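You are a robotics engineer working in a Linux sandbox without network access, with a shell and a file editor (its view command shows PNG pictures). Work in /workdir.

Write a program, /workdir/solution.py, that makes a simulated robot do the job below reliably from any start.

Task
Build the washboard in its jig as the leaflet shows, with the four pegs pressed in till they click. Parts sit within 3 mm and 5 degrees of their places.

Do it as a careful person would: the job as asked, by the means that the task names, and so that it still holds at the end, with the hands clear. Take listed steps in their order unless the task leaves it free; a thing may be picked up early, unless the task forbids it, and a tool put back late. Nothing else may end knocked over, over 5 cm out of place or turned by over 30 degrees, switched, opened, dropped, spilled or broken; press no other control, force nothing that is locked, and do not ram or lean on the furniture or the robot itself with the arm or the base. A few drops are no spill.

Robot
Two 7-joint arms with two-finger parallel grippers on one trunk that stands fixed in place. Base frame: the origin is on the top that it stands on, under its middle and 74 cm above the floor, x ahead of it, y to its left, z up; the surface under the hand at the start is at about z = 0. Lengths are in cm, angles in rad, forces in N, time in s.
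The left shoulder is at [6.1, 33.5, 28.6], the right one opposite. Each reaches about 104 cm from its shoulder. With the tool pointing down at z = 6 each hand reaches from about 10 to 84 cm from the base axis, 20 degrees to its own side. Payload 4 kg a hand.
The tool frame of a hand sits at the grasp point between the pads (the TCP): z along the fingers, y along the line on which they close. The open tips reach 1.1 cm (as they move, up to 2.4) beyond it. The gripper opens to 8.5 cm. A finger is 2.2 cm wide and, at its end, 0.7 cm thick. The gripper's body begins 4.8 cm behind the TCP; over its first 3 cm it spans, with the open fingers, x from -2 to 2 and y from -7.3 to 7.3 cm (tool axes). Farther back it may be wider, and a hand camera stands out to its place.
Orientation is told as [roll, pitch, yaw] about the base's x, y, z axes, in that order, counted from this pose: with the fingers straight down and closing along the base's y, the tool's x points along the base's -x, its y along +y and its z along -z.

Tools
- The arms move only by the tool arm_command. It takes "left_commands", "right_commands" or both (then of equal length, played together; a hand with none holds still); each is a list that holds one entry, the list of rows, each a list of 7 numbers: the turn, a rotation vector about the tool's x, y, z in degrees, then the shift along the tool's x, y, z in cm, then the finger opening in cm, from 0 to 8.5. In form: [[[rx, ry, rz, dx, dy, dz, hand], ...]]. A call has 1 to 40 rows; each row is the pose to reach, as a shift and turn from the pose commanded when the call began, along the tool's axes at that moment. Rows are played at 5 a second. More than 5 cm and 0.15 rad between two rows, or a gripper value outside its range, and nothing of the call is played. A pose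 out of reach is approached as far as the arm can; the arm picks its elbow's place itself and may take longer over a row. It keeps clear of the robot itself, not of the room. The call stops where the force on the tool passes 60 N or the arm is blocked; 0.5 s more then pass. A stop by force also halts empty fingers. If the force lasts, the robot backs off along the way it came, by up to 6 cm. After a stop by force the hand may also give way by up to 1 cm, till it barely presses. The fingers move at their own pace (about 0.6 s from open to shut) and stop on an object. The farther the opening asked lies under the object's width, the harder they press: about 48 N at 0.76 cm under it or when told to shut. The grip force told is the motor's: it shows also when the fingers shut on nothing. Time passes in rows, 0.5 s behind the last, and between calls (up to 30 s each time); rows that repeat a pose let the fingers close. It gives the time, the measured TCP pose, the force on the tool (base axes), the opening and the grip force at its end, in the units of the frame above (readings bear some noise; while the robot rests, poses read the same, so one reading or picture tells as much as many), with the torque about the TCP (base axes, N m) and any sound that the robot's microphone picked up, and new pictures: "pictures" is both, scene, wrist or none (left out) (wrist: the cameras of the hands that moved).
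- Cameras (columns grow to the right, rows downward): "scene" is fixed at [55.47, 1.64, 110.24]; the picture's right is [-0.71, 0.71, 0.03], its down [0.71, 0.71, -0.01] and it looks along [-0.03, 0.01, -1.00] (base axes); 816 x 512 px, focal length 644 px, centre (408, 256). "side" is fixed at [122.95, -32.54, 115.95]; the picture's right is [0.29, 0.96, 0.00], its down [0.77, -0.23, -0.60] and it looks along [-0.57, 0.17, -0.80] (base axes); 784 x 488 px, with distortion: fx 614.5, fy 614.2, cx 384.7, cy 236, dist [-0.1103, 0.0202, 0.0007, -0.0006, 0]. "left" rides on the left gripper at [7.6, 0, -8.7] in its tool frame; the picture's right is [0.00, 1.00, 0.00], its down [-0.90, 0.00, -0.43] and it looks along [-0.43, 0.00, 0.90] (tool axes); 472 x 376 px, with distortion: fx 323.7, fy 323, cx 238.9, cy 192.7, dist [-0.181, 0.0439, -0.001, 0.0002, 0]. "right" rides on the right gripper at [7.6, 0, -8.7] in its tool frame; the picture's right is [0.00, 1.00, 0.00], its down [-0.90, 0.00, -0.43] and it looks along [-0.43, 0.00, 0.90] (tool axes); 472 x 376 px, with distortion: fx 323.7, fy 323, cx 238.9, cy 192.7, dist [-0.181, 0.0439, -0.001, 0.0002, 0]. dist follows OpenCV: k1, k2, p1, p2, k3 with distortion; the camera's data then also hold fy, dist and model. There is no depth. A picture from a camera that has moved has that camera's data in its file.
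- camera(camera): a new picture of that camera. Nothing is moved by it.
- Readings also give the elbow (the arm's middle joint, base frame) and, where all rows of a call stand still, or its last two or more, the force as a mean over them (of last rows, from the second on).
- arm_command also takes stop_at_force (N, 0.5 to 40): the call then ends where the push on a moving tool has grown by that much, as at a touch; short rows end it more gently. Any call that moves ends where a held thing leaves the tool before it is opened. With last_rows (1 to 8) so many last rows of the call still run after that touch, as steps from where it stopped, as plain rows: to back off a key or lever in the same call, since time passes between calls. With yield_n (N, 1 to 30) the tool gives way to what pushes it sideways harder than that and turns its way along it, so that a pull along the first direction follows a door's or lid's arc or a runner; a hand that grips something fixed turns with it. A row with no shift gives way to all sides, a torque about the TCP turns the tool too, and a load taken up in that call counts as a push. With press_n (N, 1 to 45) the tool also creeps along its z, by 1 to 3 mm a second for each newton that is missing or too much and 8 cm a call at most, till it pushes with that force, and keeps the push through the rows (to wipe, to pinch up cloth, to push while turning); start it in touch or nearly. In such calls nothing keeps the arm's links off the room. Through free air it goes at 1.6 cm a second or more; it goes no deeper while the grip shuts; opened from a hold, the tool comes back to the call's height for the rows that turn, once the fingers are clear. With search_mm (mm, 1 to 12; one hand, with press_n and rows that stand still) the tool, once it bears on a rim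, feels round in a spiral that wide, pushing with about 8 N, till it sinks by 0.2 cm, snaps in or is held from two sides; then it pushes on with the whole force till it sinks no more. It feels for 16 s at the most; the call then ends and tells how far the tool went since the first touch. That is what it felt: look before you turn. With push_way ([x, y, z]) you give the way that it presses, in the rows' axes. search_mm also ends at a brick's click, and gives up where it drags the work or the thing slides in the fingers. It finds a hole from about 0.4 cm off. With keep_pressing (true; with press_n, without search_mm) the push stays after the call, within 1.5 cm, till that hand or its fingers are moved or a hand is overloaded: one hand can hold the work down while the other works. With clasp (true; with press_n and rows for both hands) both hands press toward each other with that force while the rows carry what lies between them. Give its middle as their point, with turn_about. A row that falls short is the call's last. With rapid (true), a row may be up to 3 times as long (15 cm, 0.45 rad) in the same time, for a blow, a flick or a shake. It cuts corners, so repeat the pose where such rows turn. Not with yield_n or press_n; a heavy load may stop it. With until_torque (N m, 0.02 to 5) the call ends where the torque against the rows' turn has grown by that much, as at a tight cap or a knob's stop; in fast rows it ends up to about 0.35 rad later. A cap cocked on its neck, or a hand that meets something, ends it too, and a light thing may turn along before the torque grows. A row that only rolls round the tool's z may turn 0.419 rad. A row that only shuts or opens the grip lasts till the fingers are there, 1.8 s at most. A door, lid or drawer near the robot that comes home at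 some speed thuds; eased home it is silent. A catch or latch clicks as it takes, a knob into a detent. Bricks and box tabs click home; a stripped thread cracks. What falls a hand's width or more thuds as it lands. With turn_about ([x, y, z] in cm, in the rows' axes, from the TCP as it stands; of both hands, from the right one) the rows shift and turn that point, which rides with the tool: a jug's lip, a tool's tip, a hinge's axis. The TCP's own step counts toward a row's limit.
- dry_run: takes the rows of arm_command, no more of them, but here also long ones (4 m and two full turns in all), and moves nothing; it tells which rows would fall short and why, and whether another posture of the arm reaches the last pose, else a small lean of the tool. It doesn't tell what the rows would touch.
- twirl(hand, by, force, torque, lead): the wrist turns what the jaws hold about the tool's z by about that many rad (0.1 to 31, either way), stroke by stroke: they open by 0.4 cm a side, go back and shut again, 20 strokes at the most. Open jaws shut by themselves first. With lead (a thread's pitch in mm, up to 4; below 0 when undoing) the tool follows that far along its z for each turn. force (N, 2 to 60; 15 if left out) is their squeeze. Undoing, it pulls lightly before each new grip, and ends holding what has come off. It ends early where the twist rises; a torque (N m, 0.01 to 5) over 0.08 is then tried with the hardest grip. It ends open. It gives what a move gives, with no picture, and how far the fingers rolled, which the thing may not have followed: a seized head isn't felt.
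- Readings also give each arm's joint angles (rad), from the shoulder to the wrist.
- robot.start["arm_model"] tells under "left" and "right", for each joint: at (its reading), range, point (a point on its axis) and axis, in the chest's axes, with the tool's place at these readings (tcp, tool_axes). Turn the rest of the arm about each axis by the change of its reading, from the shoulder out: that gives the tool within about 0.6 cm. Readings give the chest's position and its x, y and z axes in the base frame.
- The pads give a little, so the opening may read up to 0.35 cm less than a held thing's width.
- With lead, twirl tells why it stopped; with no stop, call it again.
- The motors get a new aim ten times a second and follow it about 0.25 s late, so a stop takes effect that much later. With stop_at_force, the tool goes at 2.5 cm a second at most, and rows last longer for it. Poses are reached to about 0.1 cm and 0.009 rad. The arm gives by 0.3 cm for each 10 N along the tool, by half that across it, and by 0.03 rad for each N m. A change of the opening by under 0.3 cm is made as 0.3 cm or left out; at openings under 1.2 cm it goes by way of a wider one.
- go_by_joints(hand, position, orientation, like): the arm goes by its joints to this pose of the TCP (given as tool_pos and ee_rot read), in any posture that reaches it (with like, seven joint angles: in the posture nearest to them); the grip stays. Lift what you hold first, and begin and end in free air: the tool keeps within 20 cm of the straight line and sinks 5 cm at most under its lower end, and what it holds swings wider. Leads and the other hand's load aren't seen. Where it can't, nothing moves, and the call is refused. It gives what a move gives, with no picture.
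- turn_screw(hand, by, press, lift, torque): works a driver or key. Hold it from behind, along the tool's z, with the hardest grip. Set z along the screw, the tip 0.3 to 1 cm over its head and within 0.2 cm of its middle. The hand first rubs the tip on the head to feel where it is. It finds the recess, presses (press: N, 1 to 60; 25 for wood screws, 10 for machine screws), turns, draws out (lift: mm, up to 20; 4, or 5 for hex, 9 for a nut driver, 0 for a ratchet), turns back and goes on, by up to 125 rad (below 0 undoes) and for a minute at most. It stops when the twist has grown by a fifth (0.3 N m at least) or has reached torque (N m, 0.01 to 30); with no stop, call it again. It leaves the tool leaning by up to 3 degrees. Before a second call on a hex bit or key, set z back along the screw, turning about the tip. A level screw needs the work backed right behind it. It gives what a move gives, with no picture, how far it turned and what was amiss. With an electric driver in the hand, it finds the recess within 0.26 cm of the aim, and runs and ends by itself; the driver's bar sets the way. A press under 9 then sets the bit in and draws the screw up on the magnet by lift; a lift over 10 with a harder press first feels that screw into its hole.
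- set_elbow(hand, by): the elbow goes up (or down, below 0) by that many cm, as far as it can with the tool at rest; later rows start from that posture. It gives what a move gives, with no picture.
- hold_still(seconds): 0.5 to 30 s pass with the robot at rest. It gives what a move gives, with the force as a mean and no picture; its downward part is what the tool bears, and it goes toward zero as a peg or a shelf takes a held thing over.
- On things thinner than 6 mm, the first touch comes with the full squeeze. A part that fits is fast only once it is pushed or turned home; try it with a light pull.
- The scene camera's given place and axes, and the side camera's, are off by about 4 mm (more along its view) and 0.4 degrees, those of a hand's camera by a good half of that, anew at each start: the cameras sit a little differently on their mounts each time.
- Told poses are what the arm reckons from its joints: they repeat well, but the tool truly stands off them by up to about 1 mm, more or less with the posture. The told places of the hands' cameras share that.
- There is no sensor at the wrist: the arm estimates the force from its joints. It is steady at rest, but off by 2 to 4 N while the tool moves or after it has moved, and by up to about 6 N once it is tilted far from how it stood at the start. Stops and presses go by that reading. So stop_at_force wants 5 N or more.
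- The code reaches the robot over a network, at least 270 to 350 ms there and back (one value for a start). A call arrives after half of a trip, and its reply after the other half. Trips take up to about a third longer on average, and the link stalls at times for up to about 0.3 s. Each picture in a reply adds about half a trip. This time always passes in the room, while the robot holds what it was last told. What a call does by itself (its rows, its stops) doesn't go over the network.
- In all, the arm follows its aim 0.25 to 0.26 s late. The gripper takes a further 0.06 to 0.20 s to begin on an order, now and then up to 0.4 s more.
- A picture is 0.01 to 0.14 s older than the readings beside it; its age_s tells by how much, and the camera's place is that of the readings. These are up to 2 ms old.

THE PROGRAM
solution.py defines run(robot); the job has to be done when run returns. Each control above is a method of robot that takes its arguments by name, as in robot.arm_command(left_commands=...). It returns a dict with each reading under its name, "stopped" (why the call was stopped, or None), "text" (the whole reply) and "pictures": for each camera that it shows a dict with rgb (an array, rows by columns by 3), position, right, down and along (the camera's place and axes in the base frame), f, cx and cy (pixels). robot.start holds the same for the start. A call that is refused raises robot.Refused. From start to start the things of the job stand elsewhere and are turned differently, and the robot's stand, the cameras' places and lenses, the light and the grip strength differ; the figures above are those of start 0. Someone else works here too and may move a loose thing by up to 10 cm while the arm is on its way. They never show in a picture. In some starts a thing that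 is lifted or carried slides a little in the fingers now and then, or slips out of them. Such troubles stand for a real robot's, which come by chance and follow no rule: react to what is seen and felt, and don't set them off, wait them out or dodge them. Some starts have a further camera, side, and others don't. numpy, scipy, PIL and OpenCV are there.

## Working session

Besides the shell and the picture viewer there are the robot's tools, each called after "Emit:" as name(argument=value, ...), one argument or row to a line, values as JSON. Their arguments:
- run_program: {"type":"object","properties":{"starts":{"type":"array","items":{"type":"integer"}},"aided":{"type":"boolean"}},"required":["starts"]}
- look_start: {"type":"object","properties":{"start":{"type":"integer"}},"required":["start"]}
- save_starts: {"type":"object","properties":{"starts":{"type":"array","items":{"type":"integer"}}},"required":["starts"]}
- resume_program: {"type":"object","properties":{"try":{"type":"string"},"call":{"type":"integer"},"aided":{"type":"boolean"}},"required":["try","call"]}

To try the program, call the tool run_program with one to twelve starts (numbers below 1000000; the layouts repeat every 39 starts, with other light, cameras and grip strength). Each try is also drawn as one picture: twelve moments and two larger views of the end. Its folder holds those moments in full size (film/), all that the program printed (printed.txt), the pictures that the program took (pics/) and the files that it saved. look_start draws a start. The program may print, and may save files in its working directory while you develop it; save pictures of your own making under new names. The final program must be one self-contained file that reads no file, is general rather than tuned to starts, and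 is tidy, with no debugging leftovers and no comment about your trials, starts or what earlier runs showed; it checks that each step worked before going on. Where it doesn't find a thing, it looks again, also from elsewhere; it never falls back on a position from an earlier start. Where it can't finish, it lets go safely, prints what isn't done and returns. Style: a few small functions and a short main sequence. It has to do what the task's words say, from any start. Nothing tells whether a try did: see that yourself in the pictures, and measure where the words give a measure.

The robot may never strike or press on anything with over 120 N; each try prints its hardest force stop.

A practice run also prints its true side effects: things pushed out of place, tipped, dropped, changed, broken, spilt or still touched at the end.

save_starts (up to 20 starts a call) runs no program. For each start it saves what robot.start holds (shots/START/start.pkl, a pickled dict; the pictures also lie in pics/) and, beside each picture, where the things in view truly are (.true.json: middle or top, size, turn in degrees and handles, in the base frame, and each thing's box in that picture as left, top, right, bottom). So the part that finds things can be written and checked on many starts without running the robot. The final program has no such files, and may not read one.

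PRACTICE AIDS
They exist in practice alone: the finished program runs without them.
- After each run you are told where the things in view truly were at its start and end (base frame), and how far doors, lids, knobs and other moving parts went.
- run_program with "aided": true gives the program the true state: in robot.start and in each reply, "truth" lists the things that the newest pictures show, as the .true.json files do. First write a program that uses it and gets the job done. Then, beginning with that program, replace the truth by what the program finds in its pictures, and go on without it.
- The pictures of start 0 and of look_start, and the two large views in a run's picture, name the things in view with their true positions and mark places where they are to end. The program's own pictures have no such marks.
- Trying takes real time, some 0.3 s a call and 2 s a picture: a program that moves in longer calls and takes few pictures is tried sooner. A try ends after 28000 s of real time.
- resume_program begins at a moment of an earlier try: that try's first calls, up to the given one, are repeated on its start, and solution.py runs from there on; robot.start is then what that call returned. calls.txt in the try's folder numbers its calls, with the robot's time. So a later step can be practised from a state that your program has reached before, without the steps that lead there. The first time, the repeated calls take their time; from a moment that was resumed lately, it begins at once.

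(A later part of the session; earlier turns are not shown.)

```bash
        bench.things += confirm(views, guesses(bench, views, kind, anyhow), bench.boxes(), bench.missing(kind))


def search_tray(bench, views, kind):
    """Look for a tray under the parts that were laid out on it."""
    parts = [part.pose[:3, 3] for part in bench.all(TRAYS[kind], False) if not part.fallen]
    if bench.all(kind) or not (parts or kind in bench.leads):
        return
    place, = bench.leads.setdefault(kind, [np.median(parts or [UP], axis=0)])
    search(bench, views, kind)
    for tray in bench.all(kind):
        if apply(inv(tray.pose), place)[0] > 0:
            tray.pose = tray.pose @ turn(z=np.pi)
        if kind == "rail tray":
            bench.leads["peg"] = [tray.pose[:3, 3]]
            bench.refuted += [Thing("peg", tray.pose @ shift(-3.2, y, 1.5)) for y in HOLDERS]    # the dark sockets


def recheck(bench, views):
    """Follow the jig with what is built in it, and forget the loose parts that are not where they were."""
    for jig in bench.all("jig"):
        before = jig.pose
        if not bench.measure(views, jig):
            bench.forget(jig)
            search(bench, views, "jig")
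            bench.things += [jig] * bench.missing("jig")
        for thing in bench.things:
            if thing.built:
                thing.pose = bench.all("jig")[0].pose @ inv(before) @ thing.pose
    bench.things = [thing for thing in bench.things if thing.built or thing.kind != "peg"]
    for thing in bench.things[:]:
        if not thing.built and not bench.measure(views, thing) and thing.kind in FALLEN:
            bench.forget(thing)


def survey(bench):
    """Look the table over, again from other places if need be, till all that is needed has been found."""
    kinds = ["leg", "jig", "head board", "leaflet", "rail", "ribbed panel"]
    kinds += ["peg"] * (len(bench.all("leg", True)) == 2)
    first = not bench.things
    for aside in (0, 1, -0.5):
        seen = {arm: bench.views_from(arm, [bench.lookout(arm, k, aside) for k in range(len(LOOKOUTS))]) for arm in bench.arms}
        views = sum(seen.values(), [])
        recheck(bench, views)
        for kind in kinds:
            if first and kind == "ribbed panel":
                bench.leads[kind] = [board.pose[:3, 3] for board in bench.all("head board")]
            search(bench, views, kind, anyhow=not first or aside != 0)
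            if first and kind in ("leg", "rail"):
                for arm in bench.arms:
                    calibrate(arm, seen[arm], [*bench.all("leg"), *bench.all("rail"), *bench.all("jig")])
        for kind in TRAYS:
            search_tray(bench, views, kind)
        if not any(map(bench.missing, kinds)):
            break


E
cat > src/70_work.py <<'E'
# ---------------------------------------------------------------- planning a move

SPARE = 1.2                                        # how much wider than a part the fingers are beside it
EITHER_WAY = [np.eye(4), turn(z=np.pi)]
FEET = {"leg": 1.0, "rail": RAIL_END, "peg": PEG_HALF, **dict.fromkeys(BOARDS, BOARD_HALF_HEIGHT)}   # below the origin

# The part and its pose as it is to be taken, the tool's pose in the part's frame, and the turn in the seat.
Plan = namedtuple("Plan", "part pose arm grasp width way")


class Seat:
    """A place for a part.

    supports are the things that bear it, and where() gives its pose on them; it may be let go at
    any of the turns of that pose. It goes in by depth, and meets the supports at spots along its x.
    """

    def __init__(self, kind, supports, where, turns, depth, spots=(0,)):
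        self.kind, self.supports, self.where, self.turns, self.depth = kind, supports, where, turns, depth
        self.spots = spots
        self.feet = np.array([(x, 0, -FEET[kind]) for x in spots])


def grasp_set(width, ways):
    """From pairs of a pose of the finger tips and what speaks against it: the width, tool poses and costs."""
    tips, costs = map(np.array, zip(*ways))
    return width, tips @ shift(z=-tip_reach(width)), costs


def from_above(z, tilts=(0, -0.25, 0.25), x=0.0, cost=0.0):
    return [(shift(x, z=z) @ way @ DOWN @ turn(y=tilt), cost + abs(tilt)) for way, tilt in product(EITHER_WAY, tilts)]


def aslant(z, slants, spins, depths, sides=(0,), cost=0.0):
    """The finger tips by depths beyond the point z on the part's axis, with the hand at slants in degrees to that."""
    for slant, spin, depth, side in product(np.radians(slants), spins, depths, sides):
        for way in EITHER_WAY[:1 + (slant > 0)]:
            tips = shift(z=z) @ spin @ turn(y=slant) @ DOWN @ shift(side, z=depth) @ way
            yield tips, cost + 0.3 * min(slant, 0.5) + 0.5 * (max(depths) - depth) + 0.2 * abs(side)


LYING = (45, 60, 75, 90, 105)
BY_ITS_FACES = grasp_set(0.6, from_above(BOARD_HALF_HEIGHT - 3.4))
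GRASPS = {
    "leg": [grasp_set(3.2, [way for x, z in product((0, -2, 2, -4, 4), (-0.6, -0.3, 0, 0.3))
                            for way in from_above(z, (0, -0.25, 0.25, -0.5, 0.5), x, 0.1 * abs(x) + z + 0.6)])],
    "rail": [grasp_set(2.4, from_above(RAIL_END - 5.6)),
             grasp_set(2.4, [way for z in (2.5, 0.5, 4.5)
                             for way in aslant(z, LYING, AROUND[::6], (0.9, 0.5, 0.1), cost=1.5 + 0.1 * abs(z - 2.5))])],
    "head board": [BY_ITS_FACES,
                   grasp_set(5.9, [way for z in (5.2, 3.5)
                                   for way in aslant(z, LYING, AROUND[6::12], np.linspace(0.8, -0.8, 17), cost=1.5)])],
    "ribbed panel": [BY_ITS_FACES],
    "peg": [grasp_set(2 * PEG_HEAD, aslant(PEG_HALF / 2, (0, 30, 45, 60, 75, 90, 135), AROUND, (0.7, 0.45, 0.3), (-0.3, 0, 0.3)))],
}


def strain(bench, arm, part, poses, width, rise):
    """For tool poses at a part: below 0 if the arm is easy there and that much higher, infinite if it cannot be there."""
    room, free = np.zeros(len(poses)), np.zeros(len(poses))
    able = (poses[:, 2, 2] < 0.05) & (np.abs(poses[:, 2, 1]) < 0.45)
    if able.any():
        room[able] = np.minimum(arm.posture(poses[able])[3], arm.posture(shift(z=rise) @ poses[able])[3])
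    able = room > 0
    if able.any():
        solids = bench.solids(arm, part)
        free[able] = np.minimum(*(arm.clearance(poses[able], width + spare, solids) for spare in (0, SPARE)))
    return np.where(free > 0.05, -np.minimum(room, 0.5) - np.minimum(free, 0.2), np.inf)


def awkwardness(bench, arm, part, seat, tools):
    """For the tool at each turn of a seat: a cost for a poor view of it, and for letting go above it."""
    cost = 0.1 * np.array(seat.turns)[:, 2, 3] + 0.6 * np.maximum(-tools[:, 2, 0], 0) * bool(seat.supports)
    if seat.kind == "rail" and seat.supports:
        foot, boxes = apply(seat.where(), [(x, 0, -4.5) for x in (-1.3, 1.3)]), bench.boxes(part)
        cost += [hidden(eye + 2 * UP, foot, boxes).mean() for eye in (tools @ arm.camera)[:, :3, 3]]
    return cost


def plan(bench, parts, seat):
    """The best plan to bring one of the parts to the seat; None if there is no way."""
    goals = seat.where() @ np.array(seat.turns)
    flips = [np.eye(4)] + [turn(y=np.pi)] * (seat.kind in ("rail", *BOARDS))
    best, least = None, np.inf
    for (width, grasps, costs), part, flip, arm in product(GRASPS[seat.kind], parts, flips, bench.arms):
        if costs.min() - 1.4 >= least:
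            continue
        pose = part.pose @ flip
        taking = costs + strain(bench, arm, part, pose @ grasps, width, 4)
        for k in np.argsort(taking)[:np.isfinite(taking).sum()]:
            if taking[k] - 0.7 >= least:
                break
            tools = goals @ grasps[k]
            total = taking[k] + strain(bench, arm, part, tools, width, seat.depth + 1)
            if total.min() < least:
                total += awkwardness(bench, arm, part, seat, tools)
            way = seat.turns[total.argmin()]
            ends = shift(z=4) @ pose @ grasps[k], shift(z=seat.depth + 1 - way[2, 3]) @ tools[total.argmin()]
            if total.min() < least and route(arm, *ends, bench.solids(arm, part), width, placed(inv(grasps[k]), part.shape.boxes)):
                best, least = Plan(part, pose, arm, grasps[k], width, way), total.min()
    return best


# ---------------------------------------------------------------- taking a part


def not_there(bench, part):
    bench.refuted.append(Thing(part.kind, part.pose))
    return Stuck(f"the {part.kind} is not where it was", part)


def look_at_part(bench, part, seat):
    """Measure a loose part from near, if may be with the hand as it is to take it."""
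    rough = None if part.fallen else plan(bench, [part], seat)
    if part.kind == "peg":
        views = bench.look_closely(bench.arms, head_of(part.pose), 17, part)
        pose, support = peg_at(views, head_of(part.pose), bench.boxes(part)) if views else (None, 0)
    elif rough:
        rough.arm.opening = 6.5
        pose, support = best_fit(bench.look_over(rough.arm, rough.pose @ rough.grasp, 9), part, bench.boxes(part))
    else:
        pose, support = best_fit(bench.look_closely(bench.arms, part.pose[:3, 3], 23, part), part, bench.boxes(part))
    if support < (0.55 if part.kind == "peg" else 0.35):
        raise not_there(bench, part)
    part.pose = pose


def grip(bench, choice):
    """Close the fingers on the part."""
    part, part.pose, arm, grasp, width, _ = choice
    arm.opening, arm.width = width + SPARE, width
    bench.travel(arm, arm.raised(part.pose @ grasp, 3 if part.kind == "peg" else 7))
    if not bench.measure([arm.look()], part, (0.5, 0.5, 0.003, 0.001, 0.001, 0.03), frame(part.pose[:3, 3])):
        raise Stuck(f"the {part.kind} has moved", part)
    take = part.pose @ grasp
    if not arm.feel(take, 10, step=0.4):
        if distance(arm.pose, take) > 0.6:
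            raise Stuck(f"the fingers met something beside the {part.kind}")
        arm.play([shift(z=0.1) @ take])
    arm.set_opening(0)
    if abs(arm.gap - width + 0.1) > 0.3:
        raise Stuck(f"the fingers missed the {part.kind}")
    square = untwist(inv(arm.pose) @ take) * [1, 0, 1, 0, 1, 0]     # the pads centre the part and set it square
    arm.load, arm.hold, part.source = part, twist(square) @ inv(grasp), part.pose


def pick(bench, choice):
    """Take the part and lift it clear of its holder."""
    part, arm = choice.part, choice.arm
    grip(bench, choice)
    bench.measure_load(arm, 1 if part.fallen else (2, 1, 0.05, 1, 0.05, 1))
    low, height = arm.aim, part.pose[2, 3]
    if not (arm.feel(shift(z=4) @ low, 30, step=0.5) and load_seen(bench, arm) and part.pose[2, 3] > height + 2.5):
        arm.feel(low, 8, step=0.3)
        release(arm)
        raise Stuck(f"the {part.kind} did not come up with the hand")


def load_seen(bench, arm):
    """Measure the load, if need be again from higher up; True if a picture bears it out."""
    for _ in range(2):
        if bench.measure_load(arm):
            return True
        arm.go(arm.raised(arm.aim, 2))
    return bench.measure_load(arm)


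def release(arm):
    arm.load = None
    arm.set_opening(arm.width + SPARE)
    arm.go(arm.raised(arm.aim, 6))


def set_down(bench, arm, pose):
    """Set the load down on something flat, at this pose."""
    bench.travel(arm, arm.raised(pose @ inv(arm.hold), 3.5))
    bench.measure_load(arm)
    if arm.feel(shift(z=1) @ pose @ inv(arm.hold), 8, step=0.4):
        arm.feel(shift(z=-0.1) @ pose @ inv(arm.hold), 6)
    arm.load.fallen = True
    release(arm)


RESTS = {"rail": (shift(z=RAIL_END), EITHER_WAY), "head board": (shift(z=0.3) @ turn(x=np.pi / 2), EITHER_WAY),
         "leg": (shift(z=1), [np.eye(4)]), "peg": (shift(z=PEG_HEAD) @ turn(y=np.pi / 2), AROUND)}   # and turns as good


def lay_out(bench, part, seat):
    """Set the part down on the leg tray so that a hand can take it to the seat; True if there was a way to."""
    if bench.missing("leg tray") or part.kind not in RESTS:
        return False
    places = bench.all("leg tray")[0].pose @ np.array([shift(x, y, TRAY_TOP) for x, y in product((0, -6, 6, -12, 12), (0, -3, 3))])
    (lie, spins), lying, others = RESTS[part.kind], part.pose, bench.boxes(part, "leg tray")
    rests = np.array([place @ yaw @ lie for place, yaw in product(places, AROUND[::2])])
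    room = gaps(np.array([apply(rest, box_points(part.shape.boxes)) for rest in rests]), 0, others, 5)
    for rest in rests[np.argsort(-room, kind="stable")[:min(24, np.sum(room > 1))]]:
        part.pose = rest
        onward = plan(bench, [part], seat)
        part.pose = lying
        choice = onward and plan(bench, [part], Seat(part.kind, [], lambda: rest, spins, 0))
        if choice:
            pick(bench, choice)
            set_down(bench, choice.arm, rest @ choice.way)
            return True
    return False


def fetch(bench, seat):
    """Pick up a part for the seat, one that has fallen first; gives the plan for it."""
    parts = sorted(bench.all(seat.kind, False), key=lambda part: not part.fallen)
    if len(parts) > 1 and not parts[0].fallen:
        handiest = plan(bench, parts, seat)
        parts.sort(key=lambda part: not (handiest and part is handiest.part))
    for part in parts:
        for tries in range(3):
            look_at_part(bench, part, seat)
            choice = plan(bench, [part], seat)
            if choice:
                pick(bench, choice)
                return choice
            if tries == 2 or not lay_out(bench, part, seat):
                break
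    raise Stuck(f"there is no {seat.kind} that a hand can take to its place")


# ---------------------------------------------------------------- seating a part


def measure_supports(bench, arm, seat, tool):
    """Measure what bears the seat, with the hand as it is to come there, else from where it can be seen."""
    spots = sorted(apply(seat.where(), seat.feet), key=lambda spot: norm(spot - arm.aim[:3, 3]))
    upright, height = tool[2, 2] < -0.8, seat.depth + (5 if seat.kind == "rail" else 3)
    if upright:
        shifts = [(spot - apply(tool, (4, 0, 0))) * [1, 1, 0] for spot in spots] if len(seat.supports) > 1 else [0 * UP]
        views = [view for by in shifts for view in bench.look_over(arm, frame(by) @ tool, height)]
        if all([bench.measure(views, support) for support in seat.supports]):
            return
    views = [view for spot in spots for view in bench.look_closely([arm], spot + seat.depth * UP, 17, *seat.supports)]
    if not all([bench.measure(views, support) for support in seat.supports]):
        raise Stuck(f"what is to bear the {seat.kind} is not where it was")


def height_in(seat, arm):
    """How far the load is above its place, at the foot where it is highest."""
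    return (apply(arm.pose @ arm.hold, seat.feet) - apply(seat.where(), seat.feet))[:, 2].max()


def lower(bench, arm, seat, height, force, step):
    """Feel straight down till the load is at this height above its place; True if it got there."""
    arm.feel(shift(z=height - 0.1 - height_in(seat, arm)) @ arm.aim, force, step)
    bench.measure_load(arm)
    return height_in(seat, arm) < height + 0.25


def ease_home(bench, arm, seat):
    """Push a load that sticks in its seat while it is moved a little to and fro; True if it went home."""
    nudges = [shift(x, y) for x, y in ((0, 0), (0, 0.2), (0, -0.2), (0.2, 0), (-0.2, 0), (0, 0))]
    rows = [seat.where() @ nudge @ inv(seat.where()) @ arm.aim for nudge in nudges for _ in range(4)]
    arm.play(rows, press_n=18, push_way=(-arm.aim[2, :3]).tolist())
    bench.measure_load(arm)
    return height_in(seat, arm) < 0.2


def pecks(seat, ring):
    """Small changes of a seat's pose to try in turn: none, then those on a ring."""
    pitch = ring * 0.1
    shifts = [shift(pitch * np.cos(angle), pitch * np.sin(angle)) for angle in np.linspace(0, 2 * np.pi, 4 * ring + 3)[1:]]
    turns = [turn(z=side * 2 * pitch / np.ptp(seat.spots)) for side in (-1, 1) if len(seat.spots) > 1]
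    return [np.eye(4), *turns, *shifts] if ring else [np.eye(4)] * 2


def insert(bench, arm, seat, way):
    """Lower the load into its seat; if it catches, lift it and try again, later on a little to one side."""
    def tool(height, peck=np.eye(4)):
        return shift(z=height - end) @ seat.where() @ peck @ way @ inv(arm.hold)

    def goes_in():
        if not lower(bench, arm, seat, entry, 14 if seat.kind == "peg" else 8, 0.1):
            return False
        return not entry or lower(bench, arm, seat, end, 18, 0.3) or (not end and ease_home(bench, arm, seat))

    entry, end = max(0, seat.depth - (2.5 if seat.kind in BOARDS else 0.5)), way[2, 3]
    for ring in (0, 1, 2):
        if seat.supports:
            measure_supports(bench, arm, seat, tool(0))
        bench.measure_load(arm)
        bench.travel(arm, arm.raised(tool(seat.depth), 2.5))
        if not load_seen(bench, arm):
            raise Stuck(f"the {seat.kind} has turned in the hand")
        for peck in pecks(seat, ring):
            arm.settle(tool(seat.depth + 0.25, peck), apply(arm.hold, seat.feet))
            if goes_in():
                return
            arm.go(shift(z=seat.depth + 0.8 - height_in(seat, arm)) @ arm.aim, step=1)
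    raise Stuck(f"the {seat.kind} does not go into its place")


def sits(bench, arms, part, seat, views=()):
    """Look whether the part sits in the seat, and if so count it as built."""
    before, spread = part.pose, (0.05 if part.kind in BOARDS else 0.3, 0.3, 0.2, 0.01, 0.01, 0.05)
    part.pose = seat.where()
    top = part.pose[:3, 3] + FEET[part.kind] * UP
    seen = bench.measure(views, part, spread) or bench.measure(bench.look_closely(arms, top, 20, part), part, spread)
    off = untwist(inv(seat.where()) @ part.pose)
    part.built = seen and norm(off[:3]) < 0.3 and norm(off[3:]) < 0.09
    part.pose = seat.where() @ level(*off[:2], 0, off[5]) if part.built else part.pose if seen else before
    return part.built


def bring(bench, seat):
    """Bring a loose part into the seat; gives the arm that holds it there."""
    bench.hints = [Thing(seat.kind, shift(z=share * seat.depth) @ seat.where()) for share in (0, 0.5, 1)]
    choice = fetch(bench, seat)
    insert(bench, choice.arm, seat, choice.way)
    return choice.arm


def put_in(bench, seat):
    """Fill the seat, unless a part has slipped into it, and see that the part sits."""
    for part in bench.all(seat.kind, False):
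        if distance(part.pose, seat.where()) < 1 and sits(bench, bench.arms, part, seat):
            return
    arm = bring(bench, seat)
    part = arm.load
    release(arm)
    part.pose, part.fallen, arm.opening = seat.where(), True, max(arm.opening, 6.5)
    if not sits(bench, [arm], part, seat, bench.look_over(arm, arm.aim, 3)):
        raise Stuck(f"the {part.kind} does not sit in its place", part)


E
cat > src/80_pegs.py <<'E'
# ---------------------------------------------------------------- pegs

STARTED = 0.5                                      # how far the fingers put a peg into its hole


def peg_in(bench, hole):
    return next((peg for peg in bench.all("peg", True) if distance(peg.pose, hole.pose) < 2), None)


def start_peg(bench, hole):
    """Put a peg so far into the hole that it stays there."""
    arm = bring(bench, Seat("peg", [hole], lambda: hole.pose @ shift(z=PEG_HALF - STARTED), AROUND, STARTED))
    arm.load.built = True
    release(arm)


def above_peg(bench, peg):
    """The arm that is easiest with its shut fingers just over the peg, and its pose there."""
    poses = frame(peg.pose[:3, 3] + (PEG_HALF + tip_reach(0) + 0.8) * UP) @ np.array(AROUND) @ DOWN
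    costs = {(arm, k): distance(arm.aim, pose) / 100 + angle_between(arm.aim, pose) / 10 - min(room, 0.5)
             for arm in bench.arms for k, (pose, room) in enumerate(zip(poses, arm.posture(poses)[3]))}
    arm, k = min(costs, key=costs.get)
    return arm, poses[k]


def press(bench, peg, hole):
    """Press the peg with the shut fingers, harder and harder, till it clicks."""
    arm, above = above_peg(bench, peg)
    home = hole.pose[2, 3] + PEG_HALF + tip_reach(0) - 0.04
    arm.opening = 0
    bench.travel(arm, arm.raised(above, 2))
    arm.settle(above, np.array([tip_reach(0) * UP]))
    if arm.feel(shift(z=home - 0.7 - above[2, 3]) @ arm.aim, 6):
        raise Stuck("there is no peg in the hole", peg)
    for force in (20, 32, 45):
        arm.play([arm.aim] * 10, press_n=force)
        clicked = "snap" in str(arm.reply.get("heard"))
        if clicked:
            break
    peg.pressed = abs(arm.pose[2, 3] - home) < (0.4 if clicked else 0.15)
    peg.pose = hole.pose @ shift(z=0.1)
    arm.go(shift(z=2) @ above)
    if not peg.pressed:
        raise Stuck("the peg does not go home", peg)


E
cat > src/90_main.py <<'E'
# ---------------------------------------------------------------- the job

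ATTEMPTS = 14


def in_jig(jig):
    return Seat("leg", [jig], lambda: jig.pose @ shift(z=JIG_TOP + 1), [np.eye(4)], 1.2, (-15, 15))


def in_mortise(leg, x):
    return Seat("rail", [leg], lambda: leg.pose @ shift(x, z=1 + RAIL_BODY), EITHER_WAY, RAIL_END - RAIL_BODY)


def lined_up(things, spots, z):
    """The level pose, z higher than the things, whose x axis best has them at these spots."""
    places = np.array([thing.pose[:3, 3] for thing in things])
    along = (spots - np.mean(spots)) @ places
    return level(*places.mean(0) + z * UP, np.arctan2(along[1], along[0])) @ shift(-np.mean(spots))


def in_grooves(kind, rails):
    """A board that is held by its edges is let go once the grooves guide it."""
    spots = np.array([-0.5, 0.5]) * distance(rails[0].pose, rails[1].pose)
    turns = [shift(z=height) @ way for height, way in product((0, 4.5, 6, 7.5), EITHER_WAY)]
    return Seat(kind, rails, lambda: lined_up(rails, spots, BOARD_HALF_HEIGHT - RAIL_BODY), turns, RAIL_BODY + RAIL_END, spots)


def on_tenons(holes):
    depth = RAIL_END - RAIL_BODY
    return Seat("leg", holes, lambda: lined_up(holes, MORTISES, 1 - depth), [np.eye(4)], depth, MORTISES)


def build(bench):
    """Do those steps of the leaflet that are still to do."""
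    if bench.missing("jig"):
        raise Stuck("the jig is not to be found")
    if not bench.all("leg", True):
        put_in(bench, in_jig(*bench.all("jig")))
    leg = min(bench.all("leg", True), key=lambda one: one.pose[2, 3])
    for x in MORTISES[len(bench.all("rail", True)):]:
        put_in(bench, in_mortise(leg, x))
    rails = sorted(bench.all("rail"), key=lambda rail: (inv(leg.pose) @ rail.pose)[0, 3])
    for kind, pair in zip(BOARDS, (rails[:2], rails[2:])):
        if not bench.all(kind, True):
            put_in(bench, in_grooves(kind, pair))
    holes = [Thing("hole", rail.pose @ shift(z=RAIL_END)) for rail in rails]
    if len(bench.all("leg", True)) < 2:
        put_in(bench, on_tenons(holes))
        survey(bench)
    for hole in holes:
        if not peg_in(bench, hole):
            start_peg(bench, hole)
        if not peg_in(bench, hole).pressed:
            press(bench, peg_in(bench, hole), hole)


def attempt(step, bench, *more):
    """Run a step; if it does not work out, say why and give False."""
    try:
        step(bench, *more)
        return True
    except (Stuck, bench.robot.Refused) as trouble:
        print(trouble)
        if isinstance(trouble, Stuck) and trouble.astray:
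            bench.forget(trouble.astray)
        return False


def put_back(bench, arm):
    """Put the load back where it was taken."""
    part = arm.load
    if part.fallen or part.kind == "leg":
        set_down(bench, arm, part.source)
    else:
        insert(bench, arm, Seat(part.kind, [], lambda: part.source, [], 2.4), np.eye(4))
        release(arm)


def let_go(bench, arm):
    """Lower the load till something bears it, and let it go."""
    part = arm.load
    arm.feel(shift(z=-box_points(part.boxes())[:, 2].min()) @ arm.aim, 6, step=0.3)
    part.fallen = True
    release(arm)


def withdraw(bench, arm):
    """Raise the empty hand and bring it to rest, in the posture that all other moves start from."""
    if arm.opening == 0:
        arm.set_opening(min(arm.gap + SPARE, OPEN))
    arm.play(line(arm.aim, arm.raised(arm.aim, max(0, 38 - arm.aim[2, 3])), 3))
    arm.go_by_joints(bench.lookout(arm, 0))
    arm.go(bench.lookout(arm, 0))


def back_off(bench):
    """Put back what a hand holds, and bring both arms to rest."""
    for arm in bench.arms:
        for step in (put_back, let_go):
            if arm.load:
                attempt(step, bench, arm)
    for arm in bench.arms:
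        if distance(arm.aim, bench.lookout(arm, 0)) > 1:
            attempt(withdraw, bench, arm)


def still_to_do(bench):
    done = [thing.kind for thing in bench.things if thing.built and (thing.kind != "peg" or thing.pressed)]
    left = {kind: COUNTS.get(kind, 1) - done.count(kind) for kind in ("leg", "rail", *BOARDS, "peg")}
    return ", ".join(f"{count} x {kind}" for kind, count in left.items() if count)


def finish(bench):
    for _ in range(ATTEMPTS):
        back_off(bench)
        if attempt(survey, bench) and attempt(build, bench):
            break
    back_off(bench)
    print(f"not in place: {still_to_do(bench)}" if still_to_do(bench) else "the washboard is built")


def run(robot):
    bench = Bench(robot)
    for arm in bench.arms:
        calibrate(arm, [], [])
        arm.play(line(arm.aim, arm.raised(arm.aim, 38 - arm.aim[2, 3]), 3))
    finish(bench)
E
cat src/[0-9]*.py > /tmp/all.py; python3 -m py_compile /tmp/all.py; python3 -m pyflakes /tmp/all.py 2>&1 | head; wc -l /tmp/all.py
```

```text
python3.13: No module named pyflakes
1626 /tmp/all.py
```

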